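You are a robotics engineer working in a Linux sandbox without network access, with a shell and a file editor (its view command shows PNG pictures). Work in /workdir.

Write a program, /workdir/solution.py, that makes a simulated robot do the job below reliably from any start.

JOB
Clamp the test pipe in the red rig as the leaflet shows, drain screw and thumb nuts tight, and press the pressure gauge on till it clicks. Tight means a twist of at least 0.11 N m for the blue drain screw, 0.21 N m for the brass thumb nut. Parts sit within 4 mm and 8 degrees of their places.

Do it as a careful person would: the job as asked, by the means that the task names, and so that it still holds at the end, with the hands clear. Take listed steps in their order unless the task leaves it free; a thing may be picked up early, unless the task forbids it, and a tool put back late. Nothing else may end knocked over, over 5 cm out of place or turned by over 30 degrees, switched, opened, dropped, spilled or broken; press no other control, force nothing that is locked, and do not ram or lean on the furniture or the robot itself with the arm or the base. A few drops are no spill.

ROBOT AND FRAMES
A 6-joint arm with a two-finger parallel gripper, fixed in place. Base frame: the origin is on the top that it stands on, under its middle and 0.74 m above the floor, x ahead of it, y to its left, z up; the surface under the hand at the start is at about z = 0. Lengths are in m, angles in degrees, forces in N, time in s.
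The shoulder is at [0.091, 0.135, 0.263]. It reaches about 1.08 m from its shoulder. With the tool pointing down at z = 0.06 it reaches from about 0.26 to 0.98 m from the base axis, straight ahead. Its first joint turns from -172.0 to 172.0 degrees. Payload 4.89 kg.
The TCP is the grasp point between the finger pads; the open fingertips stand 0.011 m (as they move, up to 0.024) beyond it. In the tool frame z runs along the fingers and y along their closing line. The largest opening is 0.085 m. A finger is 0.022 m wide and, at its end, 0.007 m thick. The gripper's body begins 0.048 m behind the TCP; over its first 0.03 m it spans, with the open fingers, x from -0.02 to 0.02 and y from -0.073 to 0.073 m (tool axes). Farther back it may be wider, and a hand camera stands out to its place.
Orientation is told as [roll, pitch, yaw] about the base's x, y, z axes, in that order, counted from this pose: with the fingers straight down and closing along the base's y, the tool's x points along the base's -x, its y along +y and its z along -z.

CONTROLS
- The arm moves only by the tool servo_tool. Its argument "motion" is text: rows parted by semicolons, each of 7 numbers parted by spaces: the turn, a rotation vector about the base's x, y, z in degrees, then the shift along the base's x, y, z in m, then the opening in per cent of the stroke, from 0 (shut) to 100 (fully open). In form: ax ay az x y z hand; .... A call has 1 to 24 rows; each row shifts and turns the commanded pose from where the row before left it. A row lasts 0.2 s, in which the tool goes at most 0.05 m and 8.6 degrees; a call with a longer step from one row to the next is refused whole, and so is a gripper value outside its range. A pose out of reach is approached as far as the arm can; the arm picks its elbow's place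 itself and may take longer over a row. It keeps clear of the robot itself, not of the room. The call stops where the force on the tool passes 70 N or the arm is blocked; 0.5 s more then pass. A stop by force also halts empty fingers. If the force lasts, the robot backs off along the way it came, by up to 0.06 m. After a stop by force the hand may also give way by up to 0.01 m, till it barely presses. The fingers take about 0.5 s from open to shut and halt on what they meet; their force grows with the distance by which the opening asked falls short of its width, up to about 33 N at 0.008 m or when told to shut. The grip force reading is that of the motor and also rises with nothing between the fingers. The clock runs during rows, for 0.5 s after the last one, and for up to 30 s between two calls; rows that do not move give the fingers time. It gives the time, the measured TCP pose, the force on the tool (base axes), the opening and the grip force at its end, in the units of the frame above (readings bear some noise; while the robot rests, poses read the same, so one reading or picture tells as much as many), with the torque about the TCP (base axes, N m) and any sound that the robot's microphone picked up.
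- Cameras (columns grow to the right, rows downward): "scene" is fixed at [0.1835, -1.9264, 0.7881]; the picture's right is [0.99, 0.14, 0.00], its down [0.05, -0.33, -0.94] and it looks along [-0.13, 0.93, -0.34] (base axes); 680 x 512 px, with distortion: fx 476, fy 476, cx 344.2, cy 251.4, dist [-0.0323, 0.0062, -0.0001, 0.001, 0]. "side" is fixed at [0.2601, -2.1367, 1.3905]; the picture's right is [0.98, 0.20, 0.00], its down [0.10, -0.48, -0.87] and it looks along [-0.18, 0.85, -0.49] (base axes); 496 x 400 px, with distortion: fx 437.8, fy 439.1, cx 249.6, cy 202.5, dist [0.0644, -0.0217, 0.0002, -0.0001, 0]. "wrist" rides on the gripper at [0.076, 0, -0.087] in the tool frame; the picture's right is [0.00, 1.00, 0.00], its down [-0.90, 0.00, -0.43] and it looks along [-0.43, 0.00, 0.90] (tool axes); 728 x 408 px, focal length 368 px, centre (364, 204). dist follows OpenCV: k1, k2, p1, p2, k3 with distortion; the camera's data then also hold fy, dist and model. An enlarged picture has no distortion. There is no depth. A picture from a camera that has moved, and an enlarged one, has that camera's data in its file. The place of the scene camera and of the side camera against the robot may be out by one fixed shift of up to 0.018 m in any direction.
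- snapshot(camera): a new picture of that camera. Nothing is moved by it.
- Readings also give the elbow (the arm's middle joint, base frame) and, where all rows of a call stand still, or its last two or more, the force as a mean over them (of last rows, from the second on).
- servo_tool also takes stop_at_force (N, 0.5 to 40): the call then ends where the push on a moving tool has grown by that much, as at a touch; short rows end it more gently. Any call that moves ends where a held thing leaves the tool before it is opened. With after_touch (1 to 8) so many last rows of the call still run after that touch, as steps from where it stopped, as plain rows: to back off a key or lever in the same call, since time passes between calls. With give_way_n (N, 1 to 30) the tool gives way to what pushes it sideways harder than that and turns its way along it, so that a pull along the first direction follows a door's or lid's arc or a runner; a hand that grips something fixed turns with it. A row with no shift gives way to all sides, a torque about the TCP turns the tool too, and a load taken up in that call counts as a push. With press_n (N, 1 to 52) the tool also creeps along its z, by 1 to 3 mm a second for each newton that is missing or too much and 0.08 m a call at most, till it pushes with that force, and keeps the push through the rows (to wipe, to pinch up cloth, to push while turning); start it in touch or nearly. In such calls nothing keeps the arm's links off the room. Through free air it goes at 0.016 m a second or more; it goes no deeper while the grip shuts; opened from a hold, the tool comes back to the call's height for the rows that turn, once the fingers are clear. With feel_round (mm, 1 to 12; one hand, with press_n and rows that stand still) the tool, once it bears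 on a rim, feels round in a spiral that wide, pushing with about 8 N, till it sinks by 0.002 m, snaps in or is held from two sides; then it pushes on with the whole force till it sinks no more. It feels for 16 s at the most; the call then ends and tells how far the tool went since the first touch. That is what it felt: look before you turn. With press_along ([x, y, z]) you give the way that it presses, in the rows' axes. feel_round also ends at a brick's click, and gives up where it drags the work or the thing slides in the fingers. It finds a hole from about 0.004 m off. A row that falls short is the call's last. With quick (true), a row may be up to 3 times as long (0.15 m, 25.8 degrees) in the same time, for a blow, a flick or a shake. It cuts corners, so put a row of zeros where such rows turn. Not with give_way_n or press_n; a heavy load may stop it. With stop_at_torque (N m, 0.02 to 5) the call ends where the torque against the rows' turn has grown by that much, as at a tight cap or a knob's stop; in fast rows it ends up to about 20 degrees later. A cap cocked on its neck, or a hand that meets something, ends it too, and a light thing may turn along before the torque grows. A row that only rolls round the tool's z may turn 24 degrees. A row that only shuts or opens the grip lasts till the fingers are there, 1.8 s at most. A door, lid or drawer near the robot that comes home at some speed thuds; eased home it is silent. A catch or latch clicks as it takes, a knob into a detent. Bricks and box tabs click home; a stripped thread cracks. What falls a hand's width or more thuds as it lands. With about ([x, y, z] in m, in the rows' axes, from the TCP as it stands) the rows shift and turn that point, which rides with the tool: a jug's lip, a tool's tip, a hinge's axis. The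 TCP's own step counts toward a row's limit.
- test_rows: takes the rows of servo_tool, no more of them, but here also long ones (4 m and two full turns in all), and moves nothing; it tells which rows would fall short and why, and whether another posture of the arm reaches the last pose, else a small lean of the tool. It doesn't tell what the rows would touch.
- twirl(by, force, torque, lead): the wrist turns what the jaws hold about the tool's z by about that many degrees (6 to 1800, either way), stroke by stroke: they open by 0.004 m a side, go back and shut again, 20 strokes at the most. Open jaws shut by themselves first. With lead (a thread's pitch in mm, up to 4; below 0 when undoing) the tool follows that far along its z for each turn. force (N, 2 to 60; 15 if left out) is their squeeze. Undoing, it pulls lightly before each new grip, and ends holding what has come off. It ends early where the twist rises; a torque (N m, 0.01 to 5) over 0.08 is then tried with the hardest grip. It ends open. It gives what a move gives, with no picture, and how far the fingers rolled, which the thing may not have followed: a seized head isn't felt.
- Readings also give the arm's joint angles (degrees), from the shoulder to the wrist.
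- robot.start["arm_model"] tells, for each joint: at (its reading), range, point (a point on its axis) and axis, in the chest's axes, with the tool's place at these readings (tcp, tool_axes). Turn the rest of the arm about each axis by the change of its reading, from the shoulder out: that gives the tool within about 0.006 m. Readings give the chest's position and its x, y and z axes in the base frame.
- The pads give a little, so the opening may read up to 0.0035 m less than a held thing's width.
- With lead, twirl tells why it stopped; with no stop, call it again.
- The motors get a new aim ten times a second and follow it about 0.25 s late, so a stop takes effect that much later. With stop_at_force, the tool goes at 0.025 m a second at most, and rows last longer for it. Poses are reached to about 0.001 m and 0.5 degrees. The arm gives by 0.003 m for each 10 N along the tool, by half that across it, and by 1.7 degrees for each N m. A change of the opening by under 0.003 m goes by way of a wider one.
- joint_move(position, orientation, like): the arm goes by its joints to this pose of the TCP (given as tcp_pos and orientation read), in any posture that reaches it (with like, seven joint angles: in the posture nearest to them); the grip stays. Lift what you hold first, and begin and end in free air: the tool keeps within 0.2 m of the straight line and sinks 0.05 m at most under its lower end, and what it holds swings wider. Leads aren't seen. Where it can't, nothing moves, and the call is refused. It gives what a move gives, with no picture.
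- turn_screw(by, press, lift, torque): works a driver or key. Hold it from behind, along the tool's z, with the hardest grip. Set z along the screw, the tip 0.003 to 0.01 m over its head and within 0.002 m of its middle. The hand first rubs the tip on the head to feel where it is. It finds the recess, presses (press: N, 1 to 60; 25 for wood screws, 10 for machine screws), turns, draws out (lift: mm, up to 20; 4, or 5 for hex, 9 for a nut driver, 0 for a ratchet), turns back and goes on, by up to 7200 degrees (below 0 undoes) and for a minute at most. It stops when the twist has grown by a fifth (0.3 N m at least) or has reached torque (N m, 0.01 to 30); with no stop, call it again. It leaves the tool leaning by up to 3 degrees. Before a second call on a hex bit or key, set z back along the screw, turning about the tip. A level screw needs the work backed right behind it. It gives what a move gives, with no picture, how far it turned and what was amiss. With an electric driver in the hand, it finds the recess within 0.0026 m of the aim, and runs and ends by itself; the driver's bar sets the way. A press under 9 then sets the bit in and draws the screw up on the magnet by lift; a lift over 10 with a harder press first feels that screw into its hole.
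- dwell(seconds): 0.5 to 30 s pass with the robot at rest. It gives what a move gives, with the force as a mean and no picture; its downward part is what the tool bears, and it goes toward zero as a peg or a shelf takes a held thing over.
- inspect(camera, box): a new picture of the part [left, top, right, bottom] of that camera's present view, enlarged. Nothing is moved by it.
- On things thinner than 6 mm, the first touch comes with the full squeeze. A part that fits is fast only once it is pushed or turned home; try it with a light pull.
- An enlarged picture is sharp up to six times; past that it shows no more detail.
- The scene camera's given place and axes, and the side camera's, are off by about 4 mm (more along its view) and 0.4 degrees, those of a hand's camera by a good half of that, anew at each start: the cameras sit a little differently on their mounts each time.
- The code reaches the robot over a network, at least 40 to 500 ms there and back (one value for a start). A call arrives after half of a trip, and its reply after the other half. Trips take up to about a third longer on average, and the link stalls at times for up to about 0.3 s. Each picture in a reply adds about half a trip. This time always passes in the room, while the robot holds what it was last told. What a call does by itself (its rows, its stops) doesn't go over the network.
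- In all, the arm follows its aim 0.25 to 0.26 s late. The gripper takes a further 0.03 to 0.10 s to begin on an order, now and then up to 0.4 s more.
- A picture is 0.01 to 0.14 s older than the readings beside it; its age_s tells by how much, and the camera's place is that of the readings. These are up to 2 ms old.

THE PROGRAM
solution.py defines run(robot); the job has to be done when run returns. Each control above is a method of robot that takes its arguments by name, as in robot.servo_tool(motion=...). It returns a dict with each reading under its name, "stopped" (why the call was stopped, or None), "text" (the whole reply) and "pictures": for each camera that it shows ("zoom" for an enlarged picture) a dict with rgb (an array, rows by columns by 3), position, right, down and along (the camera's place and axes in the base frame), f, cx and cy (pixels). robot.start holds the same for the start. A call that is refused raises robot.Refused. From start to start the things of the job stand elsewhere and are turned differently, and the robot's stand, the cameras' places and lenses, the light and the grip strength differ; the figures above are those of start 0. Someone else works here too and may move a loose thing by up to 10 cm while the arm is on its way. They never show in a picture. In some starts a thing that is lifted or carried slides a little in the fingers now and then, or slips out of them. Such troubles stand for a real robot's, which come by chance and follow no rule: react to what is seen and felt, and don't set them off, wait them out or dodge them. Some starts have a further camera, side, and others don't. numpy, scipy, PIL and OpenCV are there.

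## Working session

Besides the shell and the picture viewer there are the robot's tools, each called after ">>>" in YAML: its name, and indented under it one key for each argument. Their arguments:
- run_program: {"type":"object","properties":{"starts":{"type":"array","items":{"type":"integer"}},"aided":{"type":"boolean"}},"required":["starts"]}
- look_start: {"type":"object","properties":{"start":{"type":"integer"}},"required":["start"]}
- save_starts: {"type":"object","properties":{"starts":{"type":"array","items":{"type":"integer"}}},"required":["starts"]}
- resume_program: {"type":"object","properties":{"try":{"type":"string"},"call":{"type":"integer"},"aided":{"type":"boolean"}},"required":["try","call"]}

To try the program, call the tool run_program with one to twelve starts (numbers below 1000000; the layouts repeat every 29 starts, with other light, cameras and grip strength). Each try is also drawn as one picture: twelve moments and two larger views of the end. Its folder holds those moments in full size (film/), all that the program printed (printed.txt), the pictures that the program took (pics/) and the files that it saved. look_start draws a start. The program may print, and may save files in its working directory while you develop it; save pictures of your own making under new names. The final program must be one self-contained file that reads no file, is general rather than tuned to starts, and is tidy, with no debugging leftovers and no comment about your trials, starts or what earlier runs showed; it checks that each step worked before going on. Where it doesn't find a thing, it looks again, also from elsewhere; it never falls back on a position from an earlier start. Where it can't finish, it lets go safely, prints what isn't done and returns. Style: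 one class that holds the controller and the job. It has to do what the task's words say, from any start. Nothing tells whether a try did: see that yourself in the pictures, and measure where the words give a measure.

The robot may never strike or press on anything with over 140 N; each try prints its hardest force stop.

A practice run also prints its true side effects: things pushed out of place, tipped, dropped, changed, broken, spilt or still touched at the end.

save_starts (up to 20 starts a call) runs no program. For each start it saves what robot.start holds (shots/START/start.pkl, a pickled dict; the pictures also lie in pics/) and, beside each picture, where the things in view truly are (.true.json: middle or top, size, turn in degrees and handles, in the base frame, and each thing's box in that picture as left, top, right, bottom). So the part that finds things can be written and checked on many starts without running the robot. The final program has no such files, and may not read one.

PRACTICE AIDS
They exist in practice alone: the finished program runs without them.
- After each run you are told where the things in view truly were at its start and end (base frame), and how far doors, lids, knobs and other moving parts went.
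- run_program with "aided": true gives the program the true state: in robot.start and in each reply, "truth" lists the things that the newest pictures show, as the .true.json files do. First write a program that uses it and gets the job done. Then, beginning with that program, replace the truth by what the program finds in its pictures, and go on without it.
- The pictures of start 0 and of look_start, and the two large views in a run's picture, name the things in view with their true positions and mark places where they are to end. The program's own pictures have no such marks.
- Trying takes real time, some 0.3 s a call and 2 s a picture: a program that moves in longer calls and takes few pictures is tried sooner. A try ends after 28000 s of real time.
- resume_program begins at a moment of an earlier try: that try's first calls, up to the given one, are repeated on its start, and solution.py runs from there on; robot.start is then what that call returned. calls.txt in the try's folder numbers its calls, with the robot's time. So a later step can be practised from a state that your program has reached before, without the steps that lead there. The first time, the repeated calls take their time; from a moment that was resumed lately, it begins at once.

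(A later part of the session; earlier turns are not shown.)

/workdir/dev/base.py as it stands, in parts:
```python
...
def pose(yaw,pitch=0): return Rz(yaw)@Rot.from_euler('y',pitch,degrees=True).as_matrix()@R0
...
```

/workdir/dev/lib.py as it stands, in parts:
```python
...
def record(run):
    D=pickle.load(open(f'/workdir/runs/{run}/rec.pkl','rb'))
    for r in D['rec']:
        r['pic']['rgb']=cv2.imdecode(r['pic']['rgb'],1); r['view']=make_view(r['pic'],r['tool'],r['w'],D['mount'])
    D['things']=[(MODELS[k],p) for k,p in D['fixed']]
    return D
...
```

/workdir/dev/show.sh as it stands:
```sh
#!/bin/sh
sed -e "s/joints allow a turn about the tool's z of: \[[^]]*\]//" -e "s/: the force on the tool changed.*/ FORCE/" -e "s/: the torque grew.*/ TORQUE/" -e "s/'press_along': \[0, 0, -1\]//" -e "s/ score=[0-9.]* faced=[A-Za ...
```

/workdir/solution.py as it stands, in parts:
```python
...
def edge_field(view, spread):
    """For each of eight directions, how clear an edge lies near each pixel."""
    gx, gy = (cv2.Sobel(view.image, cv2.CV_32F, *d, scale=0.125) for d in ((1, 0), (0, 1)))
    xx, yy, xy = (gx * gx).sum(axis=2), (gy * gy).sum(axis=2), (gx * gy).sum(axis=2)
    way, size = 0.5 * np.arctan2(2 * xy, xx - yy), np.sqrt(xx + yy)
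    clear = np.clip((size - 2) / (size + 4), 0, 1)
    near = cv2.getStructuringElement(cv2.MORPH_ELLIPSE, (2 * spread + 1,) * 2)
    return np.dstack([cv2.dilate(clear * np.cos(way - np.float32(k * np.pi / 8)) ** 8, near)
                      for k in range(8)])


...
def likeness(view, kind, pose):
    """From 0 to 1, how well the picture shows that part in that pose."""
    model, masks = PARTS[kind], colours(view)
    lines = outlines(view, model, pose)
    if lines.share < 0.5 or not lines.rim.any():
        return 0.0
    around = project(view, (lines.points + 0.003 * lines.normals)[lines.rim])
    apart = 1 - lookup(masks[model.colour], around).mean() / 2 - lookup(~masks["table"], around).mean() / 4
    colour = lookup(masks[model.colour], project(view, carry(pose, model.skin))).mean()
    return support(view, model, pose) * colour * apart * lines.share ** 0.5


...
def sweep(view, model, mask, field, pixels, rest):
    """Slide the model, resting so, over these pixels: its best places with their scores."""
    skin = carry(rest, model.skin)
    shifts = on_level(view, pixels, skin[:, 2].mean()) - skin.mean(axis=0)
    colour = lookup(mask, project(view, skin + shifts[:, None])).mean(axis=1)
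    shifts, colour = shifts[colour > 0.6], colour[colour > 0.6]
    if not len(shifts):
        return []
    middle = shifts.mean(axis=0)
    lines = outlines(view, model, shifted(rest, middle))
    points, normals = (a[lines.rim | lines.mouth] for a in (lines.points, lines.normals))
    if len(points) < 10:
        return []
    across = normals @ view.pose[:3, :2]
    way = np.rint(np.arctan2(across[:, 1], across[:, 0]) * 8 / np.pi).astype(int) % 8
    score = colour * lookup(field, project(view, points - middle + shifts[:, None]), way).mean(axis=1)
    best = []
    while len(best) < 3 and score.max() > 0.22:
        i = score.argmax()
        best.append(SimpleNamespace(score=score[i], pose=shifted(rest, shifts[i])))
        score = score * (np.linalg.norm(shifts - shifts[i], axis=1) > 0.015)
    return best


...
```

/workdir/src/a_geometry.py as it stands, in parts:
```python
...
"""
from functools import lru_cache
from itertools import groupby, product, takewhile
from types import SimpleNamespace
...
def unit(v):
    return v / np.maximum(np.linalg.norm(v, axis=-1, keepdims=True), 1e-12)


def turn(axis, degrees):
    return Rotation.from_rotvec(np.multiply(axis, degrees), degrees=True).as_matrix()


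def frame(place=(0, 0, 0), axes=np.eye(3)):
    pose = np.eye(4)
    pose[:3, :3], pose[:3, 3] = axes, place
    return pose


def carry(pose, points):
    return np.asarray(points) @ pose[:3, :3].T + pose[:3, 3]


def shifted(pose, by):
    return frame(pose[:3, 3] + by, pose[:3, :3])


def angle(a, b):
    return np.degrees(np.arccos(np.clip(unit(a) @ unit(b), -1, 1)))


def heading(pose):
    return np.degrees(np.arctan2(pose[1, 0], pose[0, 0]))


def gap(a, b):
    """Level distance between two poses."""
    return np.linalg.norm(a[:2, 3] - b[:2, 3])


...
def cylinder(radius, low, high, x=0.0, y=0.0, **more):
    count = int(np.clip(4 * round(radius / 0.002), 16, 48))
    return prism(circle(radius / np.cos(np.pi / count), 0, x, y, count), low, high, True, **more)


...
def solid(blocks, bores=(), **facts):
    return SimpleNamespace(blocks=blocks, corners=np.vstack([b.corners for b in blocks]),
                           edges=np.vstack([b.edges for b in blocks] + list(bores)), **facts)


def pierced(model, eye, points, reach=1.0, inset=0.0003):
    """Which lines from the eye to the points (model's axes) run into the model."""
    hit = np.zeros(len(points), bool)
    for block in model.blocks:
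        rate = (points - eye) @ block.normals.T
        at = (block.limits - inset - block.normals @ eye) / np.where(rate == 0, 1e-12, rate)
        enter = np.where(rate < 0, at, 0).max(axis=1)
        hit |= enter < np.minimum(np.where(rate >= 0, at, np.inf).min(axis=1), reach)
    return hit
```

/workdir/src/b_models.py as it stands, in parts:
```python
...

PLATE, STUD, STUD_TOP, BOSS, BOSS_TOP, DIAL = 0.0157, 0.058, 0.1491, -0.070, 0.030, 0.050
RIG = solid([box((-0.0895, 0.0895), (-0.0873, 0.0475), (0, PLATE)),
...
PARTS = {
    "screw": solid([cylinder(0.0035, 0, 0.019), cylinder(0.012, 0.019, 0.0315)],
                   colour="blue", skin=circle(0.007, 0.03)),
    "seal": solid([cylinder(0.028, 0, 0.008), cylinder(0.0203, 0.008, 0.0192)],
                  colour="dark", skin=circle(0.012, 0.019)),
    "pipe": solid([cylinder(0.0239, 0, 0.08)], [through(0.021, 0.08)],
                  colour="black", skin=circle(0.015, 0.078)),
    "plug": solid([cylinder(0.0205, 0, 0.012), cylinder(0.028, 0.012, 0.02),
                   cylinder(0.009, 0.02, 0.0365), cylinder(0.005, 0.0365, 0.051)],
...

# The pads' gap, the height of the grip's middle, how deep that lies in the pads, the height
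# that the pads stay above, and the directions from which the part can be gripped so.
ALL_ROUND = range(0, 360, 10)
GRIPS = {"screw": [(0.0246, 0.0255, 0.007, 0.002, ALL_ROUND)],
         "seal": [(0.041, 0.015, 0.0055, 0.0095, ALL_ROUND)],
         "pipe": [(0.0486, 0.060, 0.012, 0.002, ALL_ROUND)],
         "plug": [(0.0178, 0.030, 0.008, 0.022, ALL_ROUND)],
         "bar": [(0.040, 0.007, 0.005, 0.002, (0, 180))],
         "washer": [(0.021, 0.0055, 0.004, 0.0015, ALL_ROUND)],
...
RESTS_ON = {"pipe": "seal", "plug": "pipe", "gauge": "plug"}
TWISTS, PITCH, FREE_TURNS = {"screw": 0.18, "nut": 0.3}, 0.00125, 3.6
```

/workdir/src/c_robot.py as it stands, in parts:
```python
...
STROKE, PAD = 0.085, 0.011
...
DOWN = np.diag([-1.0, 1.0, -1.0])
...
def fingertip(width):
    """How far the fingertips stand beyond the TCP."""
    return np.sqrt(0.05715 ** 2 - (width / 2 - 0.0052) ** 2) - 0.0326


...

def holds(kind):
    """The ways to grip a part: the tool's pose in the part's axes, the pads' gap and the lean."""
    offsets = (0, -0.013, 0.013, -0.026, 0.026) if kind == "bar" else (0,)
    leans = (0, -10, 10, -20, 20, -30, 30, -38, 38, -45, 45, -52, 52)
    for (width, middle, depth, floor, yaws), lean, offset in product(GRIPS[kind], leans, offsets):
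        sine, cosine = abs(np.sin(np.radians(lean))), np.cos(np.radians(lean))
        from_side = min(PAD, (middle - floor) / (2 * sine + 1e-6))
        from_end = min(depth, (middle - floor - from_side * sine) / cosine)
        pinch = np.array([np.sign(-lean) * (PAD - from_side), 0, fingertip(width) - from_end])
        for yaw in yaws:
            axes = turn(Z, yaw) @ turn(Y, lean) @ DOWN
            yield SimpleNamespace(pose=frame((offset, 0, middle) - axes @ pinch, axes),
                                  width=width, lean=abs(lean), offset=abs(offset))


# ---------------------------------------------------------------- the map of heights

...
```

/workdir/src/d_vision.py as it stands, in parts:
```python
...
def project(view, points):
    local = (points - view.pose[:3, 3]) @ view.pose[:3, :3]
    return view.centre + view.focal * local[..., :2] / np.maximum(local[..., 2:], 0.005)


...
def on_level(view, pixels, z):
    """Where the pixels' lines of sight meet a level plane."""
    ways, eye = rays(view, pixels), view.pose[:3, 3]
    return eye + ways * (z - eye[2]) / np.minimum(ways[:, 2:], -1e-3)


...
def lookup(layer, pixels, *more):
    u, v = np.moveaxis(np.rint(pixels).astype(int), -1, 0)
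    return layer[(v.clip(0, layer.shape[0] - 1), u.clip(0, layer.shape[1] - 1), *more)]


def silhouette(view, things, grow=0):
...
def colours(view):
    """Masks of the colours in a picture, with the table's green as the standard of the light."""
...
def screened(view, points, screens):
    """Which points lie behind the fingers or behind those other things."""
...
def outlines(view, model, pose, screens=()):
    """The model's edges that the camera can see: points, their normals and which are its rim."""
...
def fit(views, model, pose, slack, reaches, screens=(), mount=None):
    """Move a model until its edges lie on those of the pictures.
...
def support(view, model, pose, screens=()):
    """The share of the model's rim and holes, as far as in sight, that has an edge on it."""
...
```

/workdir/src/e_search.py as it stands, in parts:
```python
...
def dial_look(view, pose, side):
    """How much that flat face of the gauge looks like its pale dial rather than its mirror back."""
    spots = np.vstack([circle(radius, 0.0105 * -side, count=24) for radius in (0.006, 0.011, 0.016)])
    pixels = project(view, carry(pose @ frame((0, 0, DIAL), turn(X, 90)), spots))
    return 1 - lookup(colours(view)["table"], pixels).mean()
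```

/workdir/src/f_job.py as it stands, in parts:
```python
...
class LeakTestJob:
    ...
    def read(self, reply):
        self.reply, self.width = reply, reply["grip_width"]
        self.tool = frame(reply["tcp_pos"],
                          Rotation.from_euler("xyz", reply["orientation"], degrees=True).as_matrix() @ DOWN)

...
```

View /workdir/view/a.png

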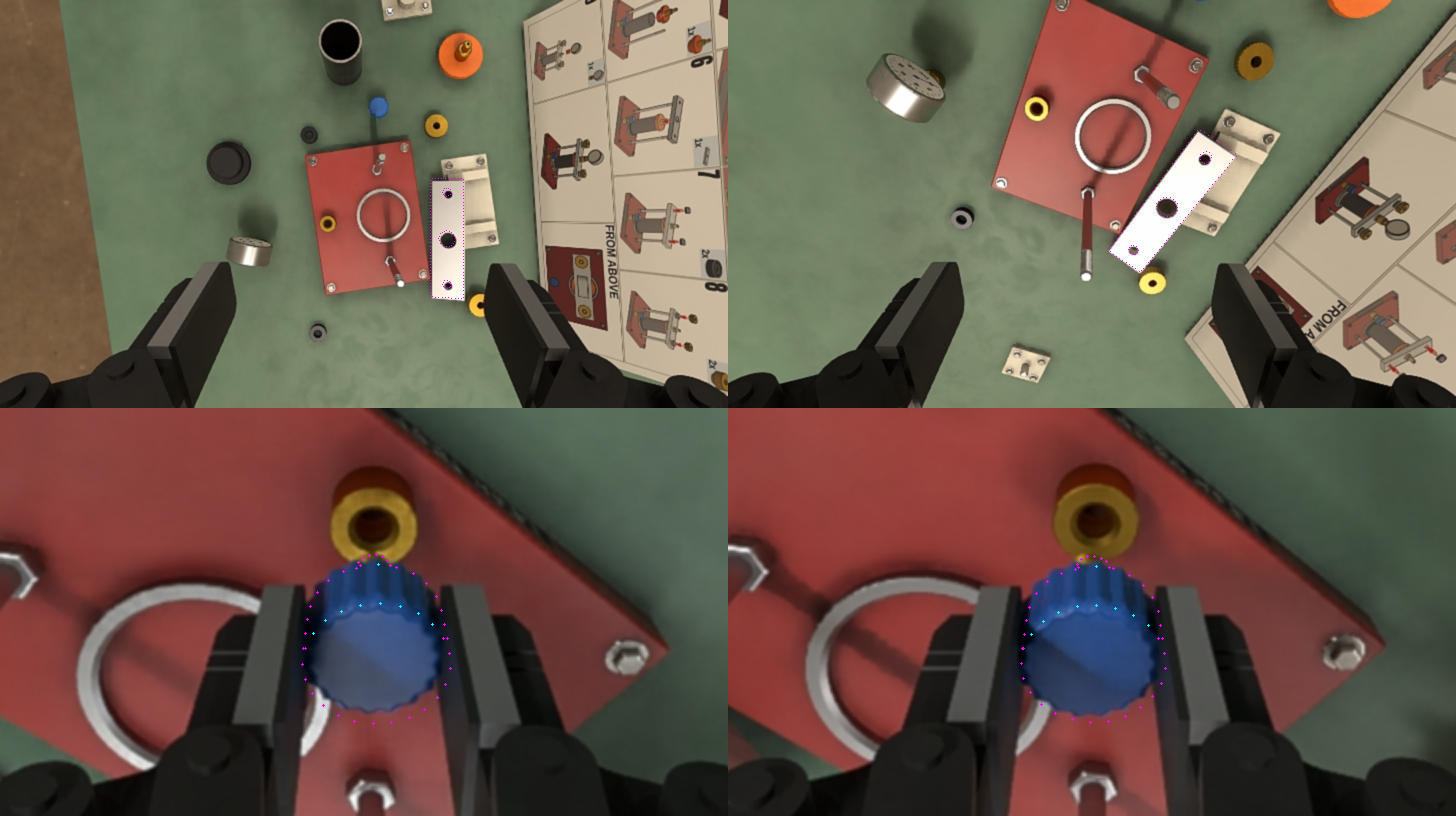

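```bash
cd /workdir; cat dev/t10.py; cat dev/data.py; ls data | head -50 | tr '\n' ' '
```

```text
exec(open('/workdir/dev/lib.py').read())
RG=pickle.load(open('/workdir/data/rigs.pkl','rb'))
for s in map(int,sys.argv[1:]):
    d=pickle.load(open(f'/workdir/shots/{s}/start.pkl','rb')); log,T=load(s)
    job=LeakTestJob(SimpleNamespace(start=d)); rig,mount=RG[s]; V=views_of(log,mount)
    t0=time.time(); job.note_bare_table(V); t1=time.time()-t0
    print(s,'%.1fs'%t1,end=' ')
    lf=pickle.load(open(f'/workdir/data/surv{s}.pkl','rb'))[0]
    job.rig=rig; job.fixed=[(RIG,rig),(LEAFLET,lf)]
    job.loose=[SimpleNamespace(kind=KIND[t['name']],pose=frame((*t['centre'][:2],t['centre'][2]-t['size'][2]/2),turn(Z,t['yaw'])),faced=True) for t in T if t['name']!='leaflet']
    t0=time.time()
    for st in STEPS:
        P=[p for p in job.loose if p.kind==st.kind]
        seats=[frame(carry(rig,st.place),rig[:3,:3]@turn(Z,y)) for y in st.yaws]
        if P:
            try:
                h=job.choose_hold(P[0],seats,[]); print('%s:%s%s'%(st.kind[:3],'' if h.direct else 'X','%.0f'%h.cost+('L%d'%h.lean if h.lean else '')),end=' ')
            except RuntimeError as e: print(st.kind,'FAIL',P[0].pose[:2,3],end=' ')
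            job.loose=[p for p in job.loose if p is not P[0]]
        job.chart()
        if st.kind in TWISTS: print(job.turning_range(st),end=' ')
        job.fixed.append((PARTS[st.kind],seats[0]))
    print('%.0fs'%(time.time()-t0),flush=True)
import pickle,cv2,glob,json,numpy as np
from PIL import Image, ImageDraw
LAY=[0,1,2,4,5,6,8,11,12,14,15,16,17,18,21,27]
def load(s):
    D=pickle.load(open(f'/workdir/data/v{s}.pkl','rb'))
    T={}
    for L in D['log']:
        L['pic']['rgb']=cv2.imdecode(L['pic']['rgb'],1)
        for t in L['truth']: T[(t['name'],tuple(t['centre']))]=t
    for t in D['truth']: T[(t['name'],tuple(t['centre']))]=t
    return D['log'],list(T.values())
def grid(ims,out,cols,scale=1,labels=None):
    w=max(i.shape[1] for i in ims);h=max(i.shape[0] for i in ims)
    M=Image.new('RGB',(cols*w,h*((len(ims)+cols-1)//cols)))
    for i,im in enumerate(ims):
        im=Image.fromarray(np.ascontiguousarray(im).astype('u1'))
        if labels: ImageDraw.Draw(im).text((3,3),str(labels[i]),fill=(255,255,0))
        M.paste(im,((i%cols)*w,(i//cols)*h))
    if scale!=1: M=M.resize((int(M.size[0]*scale),int(M.size[1]*scale)),Image.LANCZOS)
    M.save(out,quality=92)
hand.pkl rig3.pkl rigs.pkl surv0.pkl surv1.pkl surv11.pkl surv12.pkl surv14.pkl surv15.pkl surv16.pkl surv17.pkl surv18.pkl surv2.pkl surv21.pkl surv27.pkl surv4.pkl surv5.pkl surv6.pkl surv8.pkl v0.pkl v1.pkl v11.pkl v12.pkl v14.pkl v15.pkl v16.pkl v17.pkl v18.pkl v2.pkl v21.pkl v27.pkl v4.pkl v5.pkl v6.pkl v8.pkl 
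```

```bash
cd /workdir; export OMP_NUM_THREADS=1 OPENBLAS_NUM_THREADS=1; sed -i 's/= 0.0157, 0.058, 0.1491, -0.070, 0.030, 0.050/= 0.0157, 0.058, 0.1491, -0.070, 0.030, 0.0515/' src/b_models.py; cat > dev/t15.py <<'E'
from lib import *
def marks(view,pose,side):
    g=np.mgrid[-18:18.1:0.75,-18:18.1:0.75].transpose(1,2,0)*0.001
    pts=np.dstack([g[...,0],np.full(g.shape[:2],0.0115*side),DIAL+g[...,1]])
    face=cv2.remap(view.image.mean(axis=2),project(view,carry(pose,pts)).astype(np.float32),None,cv2.INTER_LINEAR)
    dark=cv2.morphologyEx(face,cv2.MORPH_BLACKHAT,np.ones((7,7)))/np.median(face)
    return dark[np.linalg.norm(g,axis=2)<0.018].mean(),face
R={1:[],-1:[]}; ims=[]; lab=[]
for f in sorted(glob.glob('/workdir/runs/020_start*/rec.pkl')):
    name=f.split('/')[-2]; D=record(name)
    for i,r in enumerate(D['rec']):
        v=r['view']
        for t in r['truth'] or []:
            if t['name']=='pressure gauge' and t['tilt']<1:
                p=frame((*t['centre'][:2],t['centre'][2]-0.0385),turn(Z,t['yaw'])); e=v.pose[:3,3]-carry(p,DIAL*Z); d=np.linalg.norm(e); c=unit(e)@p[:3,1]
                if d<0.36 and abs(c)>0.45 and outlines(v,PARTS['gauge'],p,D['things'][:max(2,r['nfixed'])-(r['nfixed']>11)]).share>0.85:
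                    side=int(np.sign(c)); m,face=marks(v,p,side); R[side].append((round(m,3),round(dial_look(v,p,side),2),round(d,2),round(abs(c),2)))
for s in R: print(s,len(R[s]),' '.join('%.3f/%.2f'%x[:2] for x in sorted(R[s])))
E
cd dev; python3 t15.py; cd ..; dev/show.sh runs/020_start3/log.txt | sed -n '/^.feed {gauge/,$p' | cut -c1-220
```

```text
1 7 0.003/0.00 0.004/0.00 0.004/0.00 0.004/0.00 0.004/1.00 0.005/0.00 0.006/0.00
-1 7 0.045/1.00 0.048/1.00 0.060/1.00 0.065/1.00 0.077/1.00 0.078/1.00 0.079/1.00
.feed {gauge} (519.7 -311.0 129.0)y0 t0.0
 #327 t785 servo24 (599.6 -336.3 247.0) u185.2 o [-0.4 0.0 -105.4] j 61.4 F [0.3 -0.3 -1.0] T [-0.01 0.03 -0.02] w23.9 g43
 #328 t788 servo13 (519.8 -311.8 225.6) u163.8 o [0.1 -0.1 -180.0] j 131.9 F [-0.7 0.0 -1.4] T [0.02 -0.01 -0.04] w23.9 g43
..measure_hold
 #329 look 39 measure_hold
..=> measure_hold None in tool (-0.7 0.0 61.1) tilt 2.8 seen 0.62 base (519.0 -311.9 164.5)y-0 t2.9 TRUE [((520.0 -312.0 155.5) 0.0 0)] cpu39
 #330 t790 servo1 (517.2 -310.7 211.4) u150.3 o [-0.1 2.4 -179.9] j 130.8 F [-4.0 2.4 2.9] T [0.16 0.2 0.01] w23.9 g43
 #331 t792 servo8 {stop_at_force: 8} (516.8 -310.7 210.7) u149.6 o [-0.3 2.5 -179.9] j 130.7 F [-2.5 1.5 0.3] T [0.12 0.18 -0.02] w23.9 g43 stopped in row 3 FORCE
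 #332 t795 servo12 {press_n: 6 give_way_n: 2 } (516.9 -309.9 200.4) u139.3 o [-0.1 2.5 -179.9] j 130.8 F [-1.43 0.98 1.57] T [0.1 0.39 -0.02] w23.9 g43 heard: snap
.press_on
 #333 t798 servo10 {press_n: 12 } (516.9 -309.9 200.4) u139.3 o [-0.1 2.5 -179.9] j 130.8 F [-1.68 2.03 10.07] T [0.16 0.4 0.03] w23.9 g42
 #334 t801 servo10 {press_n: 20 } (517.6 -309.5 200.0) u138.9 o [0.0 2.8 -179.9] j 130.8 F [-2.67 4.22 18.64] T [0.23 0.35 0.02] w23.9 g43
 #335 t804 servo10 {press_n: 30 } (518.1 -309.5 199.7) u138.6 o [-0.1 3.3 -179.9] j 130.7 F [-2.23 8.15 27.66] T [0.3 0.12 -0.02] w23.9 g43
 #336 t806 servo10 {press_n: 40 } (518.8 -309.7 193.8) u132.7 o [0.1 3.3 -179.8] j 130.8 F [-3.6 9.73 35.69] T [0.35 0.07 0.0] w23.9 g43
..is_fast
 #337 t808 servo7 {stop_at_force: 5} (518.5 -309.5 193.7) u132.6 o [0.0 3.1 -179.8] j 130.8 F [2.1 -1.6 0.3] T [-0.07 -0.14 0.0] w23.9 g43 heard: pop stopped in row 2 FORCE
..=> is_fast True cpu39
.let_go
 #338 t809 servo1 (517.2 -310.2 193.5) o [-0.1 2.7 -179.8] j 130.7 F [0.37 -0.12 0.3] T [-0.01 0.01 -0.01] w38.1 g0 heard: snap
 #339 t810 servo2 (515.0 -310.1 264.9) o [-0.1 2.8 -179.9] j 130.6 F [0.3 0.8 0.6] T [0.01 -0.04 0.05] w38.1 g0
 #340 t812 servo1 (515.2 -310.2 264.4) o [-0.1 2.7 -179.8] j 130.6 F [0.03 0.03 -0.1] T [0.01 0.0 0.03] w85.4 g0
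.sits {gauge} (519.7 -311.0 129.0)y0 t0.0
 #341 look 40 sits
.=> sits (518.8 -310.9 131.0)y0 t0.7 seen 0.72 TRUE [((519.0 -310.0 130.5) 0.0 0)] cpu39
 #342 t814 servo2 (516.2 -309.4 328.3) o [-0.1 2.8 -179.8] j 130.7 F [-0.5 0.4 0.1] T [0.01 -0.02 0.0] w85.4 g0
```

```bash
cd /workdir; for s in 12 16 21; do dev/show.sh runs/020_start$s/log.txt | sed -n '/^.feed {gauge/,$p' | sed -n '/=> measure_hold/,$p' | head -14 | cut -c1-200; done; grep -h -o "heard: [a-z ,]*" runs/020_*/log.txt | sort | uniq -c
```

```text
..=> measure_hold None in tool (-9.5 0.1 61.7) tilt 9.3 seen 0.79 base (326.8 -483.0 161.2)y-45 t0.6 TRUE [((328.0 -484.0 160.5) -45.0 1)] cpu42
 #422 t856 servo1 (325.0 -479.5 212.0) u149.6 o [0.6 9.6 135.2] j 147.8 F [-0.8 0.0 -0.5] T [-0.01 -0.01 0.02] w24.1 g29
 #423 t858 servo8 {stop_at_force: 8} (324.1 -480.4 205.0) u142.6 o [0.5 9.4 135.6] j 147.3 F [0.6 0.5 -1.2] T [0.02 -0.01 -0.03] w24.1 g29 stopped in row 6 FORCE
 #424 t861 servo12 {press_n: 6 give_way_n: 2 } (322.9 -479.2 193.0) u130.6 o [0.2 9.4 135.6] j 147.1 F [-1.0 1.63 1.92] T [0.04 -0.18 -0.01] w24.1 g29 heard: snap
.press_on
 #425 t863 servo10 {press_n: 12 } (322.9 -479.3 193.0) u130.6 o [0.2 9.4 135.5] j 147.1 F [-0.85 3.09 10.32] T [0.1 -0.17 -0.02] w24.1 g28
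 #426 t866 servo10 {press_n: 20 } (322.9 -479.4 193.0) u130.6 o [0.2 9.4 135.5] j 147.1 F [-0.99 5.2 18.52] T [0.2 -0.14 -0.02] w24.1 g29
 #427 t868 servo10 {press_n: 30 } (323.1 -479.6 192.0) u129.6 o [0.2 9.6 135.6] j 147.1 F [-1.82 7.55 27.53] T [0.18 -0.14 0.02] w24.1 g29
 #428 t871 servo10 {press_n: 40 } (324.4 -481.0 172.8) u110.4 o [0.3 9.9 135.6] j 147.1 F [0.26 4.91 29.53] T [0.26 -0.23 0.0] w23.5 g28
..is_fast
 #429 t872 servo7 {stop_at_force: 5} (324.4 -481.0 172.8) u110.4 o [0.0 9.9 135.6] j 147.0 F [0.6 -2.8 -0.3] T [0.04 -0.09 0.05] w23.5 g29 stopped in row 2 FORCE
..=> is_fast True cpu42
.let_go
 #430 t873 servo1 (323.2 -479.1 171.8) o [0.3 9.3 135.6] j 147.2 F [0.38 -0.71 0.1] T [-0.01 0.01 0.05] w37.7 g0
..=> measure_hold None in tool (0.2 -0.0 62.5) tilt -0.5 seen 0.93 base (667.2 -111.0 164.6)y-0 t0.3 TRUE [((668.0 -111.0 162.5) 0.0 1)] cpu36
 #316 t704 servo1 (669.4 -110.1 210.7) u148.2 o [0.1 -0.3 179.8] j 157.6 F [-0.4 -0.6 -0.8] T [0.02 0.0 -0.01] w23.9 g44
 #317 t706 servo7 {stop_at_force: 8} (669.4 -110.0 194.9) u132.4 o [-0.1 -0.2 179.8] j 157.4 F [-0.1 -0.9 -2.5] T [0.05 -0.26 0.04] w23.9 g44 heard: snap stopped in row 7 FORCE
.press_on
 #318 t708 servo10 {press_n: 12 } (669.5 -110.1 194.9) u132.4 o [-0.1 -0.2 179.9] j 157.4 F [-3.83 0.85 10.7] T [0.08 -0.07 0.04] w23.9 g44
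 #319 t711 servo10 {press_n: 20 } (669.5 -110.1 194.9) u132.4 o [-0.1 -0.3 179.9] j 157.4 F [-6.24 1.58 18.47] T [0.14 -0.1 0.03] w23.9 g44
 #320 t714 servo10 {press_n: 30 } (669.5 -110.1 194.9) u132.4 o [-0.1 -0.3 179.9] j 157.4 F [-8.89 2.99 28.31] T [0.14 0.19 0.04] w23.9 g44
 #321 t716 servo10 {press_n: 40 } (670.5 -110.2 190.5) u128.0 o [0.0 -0.2 180.0] j 157.4 F [-8.01 3.28 36.24] T [0.12 0.16 0.14] w23.9 g44
..is_fast
 #322 t717 servo7 {stop_at_force: 5} (670.3 -110.2 190.4) u127.9 o [0.1 0.0 180.0] j 157.4 F [3.6 -1.6 -0.7] T [0.01 -0.03 0.03] w23.9 g44 stopped in row 2 FORCE
..=> is_fast True cpu36
.let_go
 #323 t718 servo1 (668.7 -109.5 191.0) o [-0.1 -0.5 180.0] j 157.4 F [0.72 -0.79 -0.24] T [-0.03 0.01 0.0] w38.1 g0
 #324 t719 servo2 (670.1 -109.3 262.9) o [-0.1 -0.4 180.0] j 157.4 F [-0.6 0.6 -0.6] T [-0.02 0.02 0.02] w38.1 g0
..=> measure_hold None in tool (-0.3 0.2 62.7) tilt 0.6 seen 0.60 base (395.6 -481.2 163.9)y-45 t1.0 TRUE [((396.0 -481.0 163.5) -45.0 0)] cpu44
 #411 t908 servo1 (396.6 -480.3 212.8) u150.1 o [0.5 0.8 134.7] j 157.2 F [0.1 -0.6 -1.1] T [0.01 0.02 -0.03] w24.1 g43
 #412 t909 servo8 {stop_at_force: 8} (396.2 -481.0 205.1) u142.4 o [0.4 0.7 134.7] j 157.1 F [0.2 0.0 -1.3] T [0.0 0.01 0.02] w24.1 g44 stopped in row 5 FORCE
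 #413 t912 servo12 {press_n: 6 give_way_n: 2 } (396.1 -480.8 194.9) u132.2 o [0.0 0.3 134.7] j 157.1 F [-0.23 1.1 2.47] T [0.17 -0.08 -0.05] w24.1 g44 heard: snap
.press_on
 #414 t915 servo10 {press_n: 12 } (396.1 -480.7 195.2) u132.5 o [0.0 0.2 134.6] j 157.2 F [-1.3 2.93 10.35] T [-0.14 0.0 -0.22] w24.1 g44
 #415 t918 servo10 {press_n: 20 } (396.4 -482.1 192.1) u129.4 o [-0.5 0.6 134.6] j 156.8 F [0.49 2.61 16.57] T [-0.03 -0.09 0.01] w24.1 g44 heard: pop
 #416 t920 servo10 {press_n: 30 } (397.5 -481.7 183.7) u121.0 o [0.3 1.0 134.7] j 157.1 F [1.69 2.01 24.83] T [-0.74 0.39 0.02] w24.1 g44 heard: snap
 #417 t923 servo10 {press_n: 40 } (397.7 -482.4 169.6) u106.9 o [0.1 0.9 134.8] j 157.0 F [3.45 2.31 31.97] T [-0.52 0.54 -0.03] w23.6 g43
..is_fast
 #418 t924 servo7 {stop_at_force: 5} (397.6 -482.2 169.6) u106.9 o [0.0 0.7 134.7] j 157.0 F [3.9 -10.4 -21.4] T [-0.02 -0.2 0.02] w23.6 g44 stopped in row 1 FORCE
..=> is_fast True cpu45
.let_go
 #419 t925 servo1 (397.5 -482.1 169.6) o [0.0 0.5 134.7] j 157.0 F [0.27 0.14 1.0] T [0.0 0.0 -0.01] w38.0 g0
      1 heard: pop
      1 heard: pop stopped in row 
      5 heard: snap
      1 heard: snap stopped in row 
      2 heard: thud stopped in row 
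```

```bash
cd /workdir; cp -r src src_020; python3 - <<'E'
import re
def sub(f,a,b,n=1):
    s=open(f).read(); assert s.count(a)>=1,(f,a); open(f,'w').write(s.replace(a,b) if n==0 else s.replace(a,b,n))
f='src/b_models.py'
sub(f,'cylinder(0.0035, 0, 0.019), cylinder(0.012, 0.019, 0.0315)','cylinder(0.0035, 0, 0.0195), cylinder(0.0117, 0.0195, 0.032)')
sub(f,'"seal": solid([cylinder(0.028, 0, 0.008)','"seal": solid([cylinder(0.0277, 0, 0.008)')
sub(f,'cylinder(0.028, 0.012, 0.02)','cylinder(0.0277, 0.012, 0.02)')
sub(f,'''# The pads' gap, the height of the grip's middle, how deep that lies in the pads, the height
# that the pads stay above, and the directions from which the part can be gripped so.
''','''# The tilts at which a part may lie after a fall, and the tilt from which it still rights itself.
FALLEN = {"screw": (66, 90, 180), "seal": (180,), "pipe": (90,), "plug": (90, 126),
          "bar": (), "washer": (90,), "nut": (90, 180), "gauge": (90,)}
RIGHTS_ITSELF = {"seal": 70, "pipe": 20, "plug": 45, "washer": 60, "nut": 70}

# The pads' gap, the height of the grip's middle, how deep that lies in the pads, the height
# that the pads stay above, and the directions from which the part can be gripped so. A part is
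# fitted in its first grip; one that has fallen over is taken by its last.
''')
sub(f,'"seal": [(0.041, 0.015, 0.0055, 0.0095, ALL_ROUND)]','"seal": [(0.041, 0.015, 0.0055, 0.0095, ALL_ROUND), (0.056, 0.004, 0.007, 0.001, ALL_ROUND)]')
sub(f,'"plug": [(0.0178, 0.030, 0.008, 0.022, ALL_ROUND)]','"plug": [(0.0178, 0.030, 0.008, 0.022, ALL_ROUND), (0.056, 0.016, 0.009, 0.002, ALL_ROUND)]')
sub(f,'{"screw": 0.18, "nut": 0.3}','{"screw": 0.16, "nut": 0.25}')

f='src/a_geometry.py'
sub(f,'''def gap(a, b):''','''def upright(pose):
    return angle(pose[:3, 2], Z) < 35


def gap(a, b):''')
sub(f,'''def pierced(''','''def lowest(model, pose):
    return carry(pose, model.corners)[:, 2].min()


def resting(model, axes, level=0.0):
    """The pose in which the model, turned so, touches that level."""
    return frame(Z * (level - lowest(model, frame(axes=axes))), axes)


def pierced(''')
sub(f,'from functools import lru_cache\n','import re\nfrom functools import lru_cache\n')

f='src/c_robot.py'
s=open(f).read(); a=s.index('def holds(kind):'); b=s.index('# ---------------------------------------------------------------- the map')
s=s[:a]+'''def holds(kind, pose):
    """The ways to grip a part that lies so: the tool's pose in the part's axes, the pads' gap,
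    and how far the tool leans from the part's axis and is off its middle."""
    offsets = np.arange(-5, 6) * 0.0125 if kind == "bar" else (0,)
    slants = (0, -10, 10, -20, 20, -30, 30, -38, 38, -45, 45, -52, 52, -60, 60)
    grips = GRIPS[kind] if upright(pose) else GRIPS[kind][-1:]
    for (width, middle, depth, floor, yaws), slant, offset in product(grips, slants, offsets):
        room = middle - floor
        if not upright(pose):
            room = carry(pose, middle * Z)[2] - lowest(PARTS[kind], pose) - 0.002
        sine, cosine = abs(np.sin(np.radians(slant))), np.cos(np.radians(slant))
        from_side = min(PAD, room / (2 * sine + 1e-6))
        from_end = min(depth, (room - from_side * sine) / cosine)
        pinch = np.array([np.sign(-slant) * (PAD - from_side), 0, fingertip(width) - from_end])
        for yaw in yaws:
            up = pose[2, :3] @ turn(Z, yaw)
            if abs(up[1]) < (0.35 if upright(pose) else 0.1):
                lean = slant + (0 if upright(pose) else np.degrees(np.arctan2(up[0], up[2])))
                axes = turn(Z, yaw) @ turn(Y, lean) @ DOWN
                yield SimpleNamespace(pose=frame((offset, 0, middle) - axes @ pinch, axes), width=width,
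                                      lean=angle(axes[:, 2], -Z), offset=abs(offset))


'''+s[b:]
open(f,'w').write(s)
E
cat > src/e_search.py <<'E'
def edge_field(view):
    """For each of eight directions, how clear an edge lies near each pixel."""
    if not hasattr(view, "field"):
        gx, gy = (cv2.Sobel(view.image, cv2.CV_32F, *d, scale=0.125) for d in ((1, 0), (0, 1)))
        xx, yy, xy = (gx * gx).sum(axis=2), (gy * gy).sum(axis=2), (gx * gy).sum(axis=2)
        way, size = 0.5 * np.arctan2(2 * xy, xx - yy), np.sqrt(xx + yy)
        clear = np.clip((size - 2) / (size + 4), 0, 1)
        spread = max(1, round(0.002 * view.focal / view.pose[2, 3]))
        near = cv2.getStructuringElement(cv2.MORPH_ELLIPSE, (2 * spread + 1,) * 2)
        view.field = np.dstack([cv2.dilate(clear * np.cos(way - np.float32(k * np.pi / 8)) ** 8, near)
                                for k in range(8)])
    return view.field


def rest_poses(kind, tilt, level):
    """The poses of a part that lies at that tilt on that level, turned every way that matters."""
    yaws = dict(bar=range(0, 180, 5), gauge=range(0, 180, 12)).get(kind, [0])
    tipped = turn(X if kind == "gauge" else Y, tilt)
    return [resting(PARTS[kind], turn(Z, yaw) @ tipped, level)
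            for yaw in (range(0, 360, 12) if tilt % 180 else yaws)]


def likeness(view, kind, pose):
    """From 0 to 1, how well the picture shows that part in that pose."""
    model, masks = PARTS[kind], colours(view)
    lines = outlines(view, model, pose)
    if lines.share < 0.5 or not lines.rim.any():
        return 0.0
    around = project(view, (lines.points + 0.003 * lines.normals)[lines.rim])
    apart = 1 - lookup(masks[model.colour], around).mean() / 2 - lookup(~masks["table"], around).mean() / 4
    colour = lookup(masks[model.colour], project(view, carry(pose, model.skin))).mean()
    return support(view, model, pose) * colour * apart * lines.share ** 0.5


def fit_lying(view, kind, pose):
    """Fit a part that rests on something to one picture. The bar may have an end propped up."""
    if kind != "bar":
        return fit([view], PARTS[kind], pose, (0.01, 0.01, 0.0002, 0.1, 0.1, 10), (0.003, 0.002, 0.001))
    tries = []
    for tilt in (0, -7, 7, -14, 14):
        rest = resting(PARTS[kind], turn(Z, heading(pose)) @ turn(Y, tilt))
        top = carry(rest, 0.012 * Z)
        middle = on_level(view, project(view, carry(pose, [0.012 * Z])), top[2])[0]
        tries.append(fit([view], PARTS[kind], shifted(rest, middle - top), (0.01, 0.01, 0.006, 6, 6, 8),
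                         (0.006, 0.004, 0.002, 0.001)))
    return max(tries, key=lambda p: support(view, PARTS[kind], p))


def sweep(view, model, mask, pixels, rest):
    """Slide the model, resting so, over these pixels: its best places with their scores."""
    skin = carry(rest, model.skin)
    shifts = on_level(view, pixels, skin[:, 2].mean()) - skin.mean(axis=0)
    colour = lookup(mask, project(view, skin + shifts[:, None])).mean(axis=1)
    shifts, colour = shifts[colour > 0.6], colour[colour > 0.6]
    if not len(shifts):
        return []
    middle = shifts.mean(axis=0)
    lines = outlines(view, model, shifted(rest, middle))
    points, normals = (a[lines.rim | lines.mouth] for a in (lines.points, lines.normals))
    if len(points) < 10:
        return []
    across = normals @ view.pose[:3, :2]
    way = np.rint(np.arctan2(across[:, 1], across[:, 0]) * 8 / np.pi).astype(int) % 8
    edges = lookup(edge_field(view), project(view, points - middle + shifts[:, None]), way)
    score, best = colour * edges.mean(axis=1), []
    while len(best) < 3 and score.max() > 0.22:
        i = score.argmax()
        best.append(SimpleNamespace(score=score[i], pose=shifted(rest, shifts[i])))
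        score = score * (np.linalg.norm(shifts - shifts[i], axis=1) > 0.015)
    return best


def same_place(kind, a, b, apart=0.02):
    """Whether two poses put a part of that kind in about the same place."""
    middle = frame(PARTS[kind].corners.mean(axis=0))
    return gap(a @ middle, b @ middle) < apart


def strongest(kind, finds, apart, rivals=1):
    """The finds in the order of their scores, with so many at most in one place."""
    kept = []
    for find in sorted(finds, key=lambda f: -f.score):
        if sum(same_place(kind, k.pose, find.pose, apart) for k in kept) < rivals:
            kept.append(find)
    return kept


def find_in(view, kind, tilt, level, fixed):
    """Where one picture may show such a part, lying at that tilt on the table or on the rig."""
    model, rests, masks = PARTS[kind], rest_poses(kind, tilt, level), colours(view)
    size = view.focal / view.pose[2, 3]
    top = np.zeros(view.image.shape[:2], np.uint8)
    green = cv2.morphologyEx(masks["table"].astype(np.uint8), cv2.MORPH_OPEN, np.ones((9, 9)))
    if green.any():
        cv2.fillConvexPoly(top, cv2.convexHull(cv2.findNonZero(green)), 1)
    mask = masks[model.colour] & (cv2.dilate(top, np.ones((9, 9))) > 0) & ~silhouette(view, view.screens, 1)
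    if level:
        mask &= silhouette(view, fixed[:1], round(0.03 * size))
    pixels = np.argwhere(mask & silhouette(view, fixed))[:, ::-1]
    height = carry(rests[0], model.skin)[:, 2].max()
    mask[tuple(pixels[screened(view, on_level(view, pixels, height), fixed)].T[::-1])] = False
    patches = cv2.morphologyEx(mask.astype(np.uint8), cv2.MORPH_OPEN, np.ones((2, 2)))
    patches = cv2.morphologyEx(patches, cv2.MORPH_CLOSE, np.ones((round(0.02 * size) | 1,) * 2))
    count, labels = cv2.connectedComponents(patches)
    stride, finds = max(1, round(0.0025 * size)), []
    for label in range(1, count):
        pixels = np.argwhere(labels[::stride, ::stride] == label)[:, ::-1] * stride
        for rest in rests if len(pixels) > 8 else ():
            finds += sweep(view, model, mask, pixels, rest)
    finds = strongest(kind, finds, 0.03 if kind == "bar" else 0.015, 2)[:4 if kind == "bar" else 14]
    for find in finds:
        find.pose = fit_lying(view, kind, find.pose)
        find.score = likeness(view, kind, find.pose)
    return strongest(kind, [find for find in finds if find.score > 0.25], 0.015)


def weigh(views, kind, pose, fixed):
    """Fit a part to all pictures that ought to show it, lying flat or propped up, and score it."""
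    model, finds = PARTS[kind], []
    views = [view for view in views if outlines(view, model, pose, fixed).share > 0.8]
    for sink, tip, weight in ((0.0002, 0.1, 1.0), (0.005, 6, 1.0 if kind == "bar" else 0.85)):
        fitted = fit(views, model, pose, (0.01, 0.01, sink, tip, tip, 10), (0.005, 0.003, 0.002, 0.001), fixed)
        fitted = shifted(fitted, Z * max(0.0, -lowest(model, fitted)))
        score = weight * sum(likeness(view, kind, fitted) for view in views) / (len(views) + 0.6)
        finds.append(SimpleNamespace(kind=kind, pose=fitted, score=score, views=views))
    return max(finds, key=lambda find: find.score)


def parts_in(views, kind, fixed, fallen):
    """The loose parts of a kind, each with the poses that it may have, the likeliest first."""
    finds = []
    for tilt, level in product((0, *FALLEN[kind]), (0, PLATE)) if fallen else [(0, 0)]:
        seen = [find for view in views for find in find_in(view, kind, tilt, level, fixed)]
        finds += strongest(kind, [weigh(views, kind, find.pose, fixed)
                                  for find in strongest(kind, seen, 0.015, 2)], 0.015)
    parts = [part for part in strongest(kind, finds, 0.02) if part.score > 0.25]
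    for part in parts:
        rivals = [find for find in finds if same_place(kind, find.pose, part.pose) and find.score > part.score / 2]
        part.poses, part.faced = [find.pose for find in strongest(kind, rivals, 1, 4)], False
    return parts


def dial_marks(view, pose, side):
    """How much dark print that flat face of the gauge bears: the dial has some, the back none."""
    u, v = np.mgrid[-0.018:0.018:49j, -0.018:0.018:49j]
    pixels = project(view, carry(pose, np.dstack([u, 0 * u + 0.0115 * side, DIAL + v])))
    face = cv2.remap(view.image.mean(axis=2), pixels.astype(np.float32), None, cv2.INTER_LINEAR)
    marks = cv2.morphologyEx(face, cv2.MORPH_BLACKHAT, np.ones((7, 7)))
    return marks[np.hypot(u, v) < 0.018].mean() / np.median(face)
E
python3 - <<'E'
old=open('/workdir/src_020/e_search.py').read(); print(old[:200])
d=open('/workdir/src/d_vision.py').read(); print(d[-300:])
E
cat dev/t7.py
```

```text
def shows_table(views, points):
    """Which points of the table some picture shows bare."""
    bare = np.zeros(points.shape[:-1], bool)
    for view in views:
        pixels = project(view, points)

         (0.02, 0.02, 0.005, 0.3, 0.3, 10), (0.008, 0.005, 0.003, 0.002))
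             for plate in red_plates(view) for yaw in (0, 180)]
    best = max(tries, key=lambda pose: support(view, RIG, pose), default=None)
    return best if best is not None and support(view, RIG, best) > 0.6 else None



exec(open('/workdir/dev/lib.py').read())
RG=pickle.load(open('/workdir/data/rigs.pkl','rb'))
res={}
for s in map(int,sys.argv[1:]):
    log,T=load(s); rig,mount=RG[s]; V=views_of(log,mount); t0=time.time()
    leaf=find_leaflet(V[:7],rig); F=parts_in(V[:7],list(PARTS),[(RIG,rig),(LEAFLET,leaf)]); out=[]
    for k in PARTS:
        tp=[true_pose(t) for t in T if KIND[t['name']]==k]; o=''
        for f in [f for f in F if f.kind==k][:len(tp)+1]: o+=('+' if any(gap(f.pose,p)<0.012 for p in tp) else '-')+'%.0f'%(100*f.score)
        out.append(k+o)
    print(s,' '.join(out),'%.0fs'%(time.time()-t0),flush=True); res[s]=(leaf,F)
    pickle.dump((leaf,[(f.kind,f.pose,f.score) for f in F]),open(f'/workdir/data/surv{s}.pkl','wb'))
```

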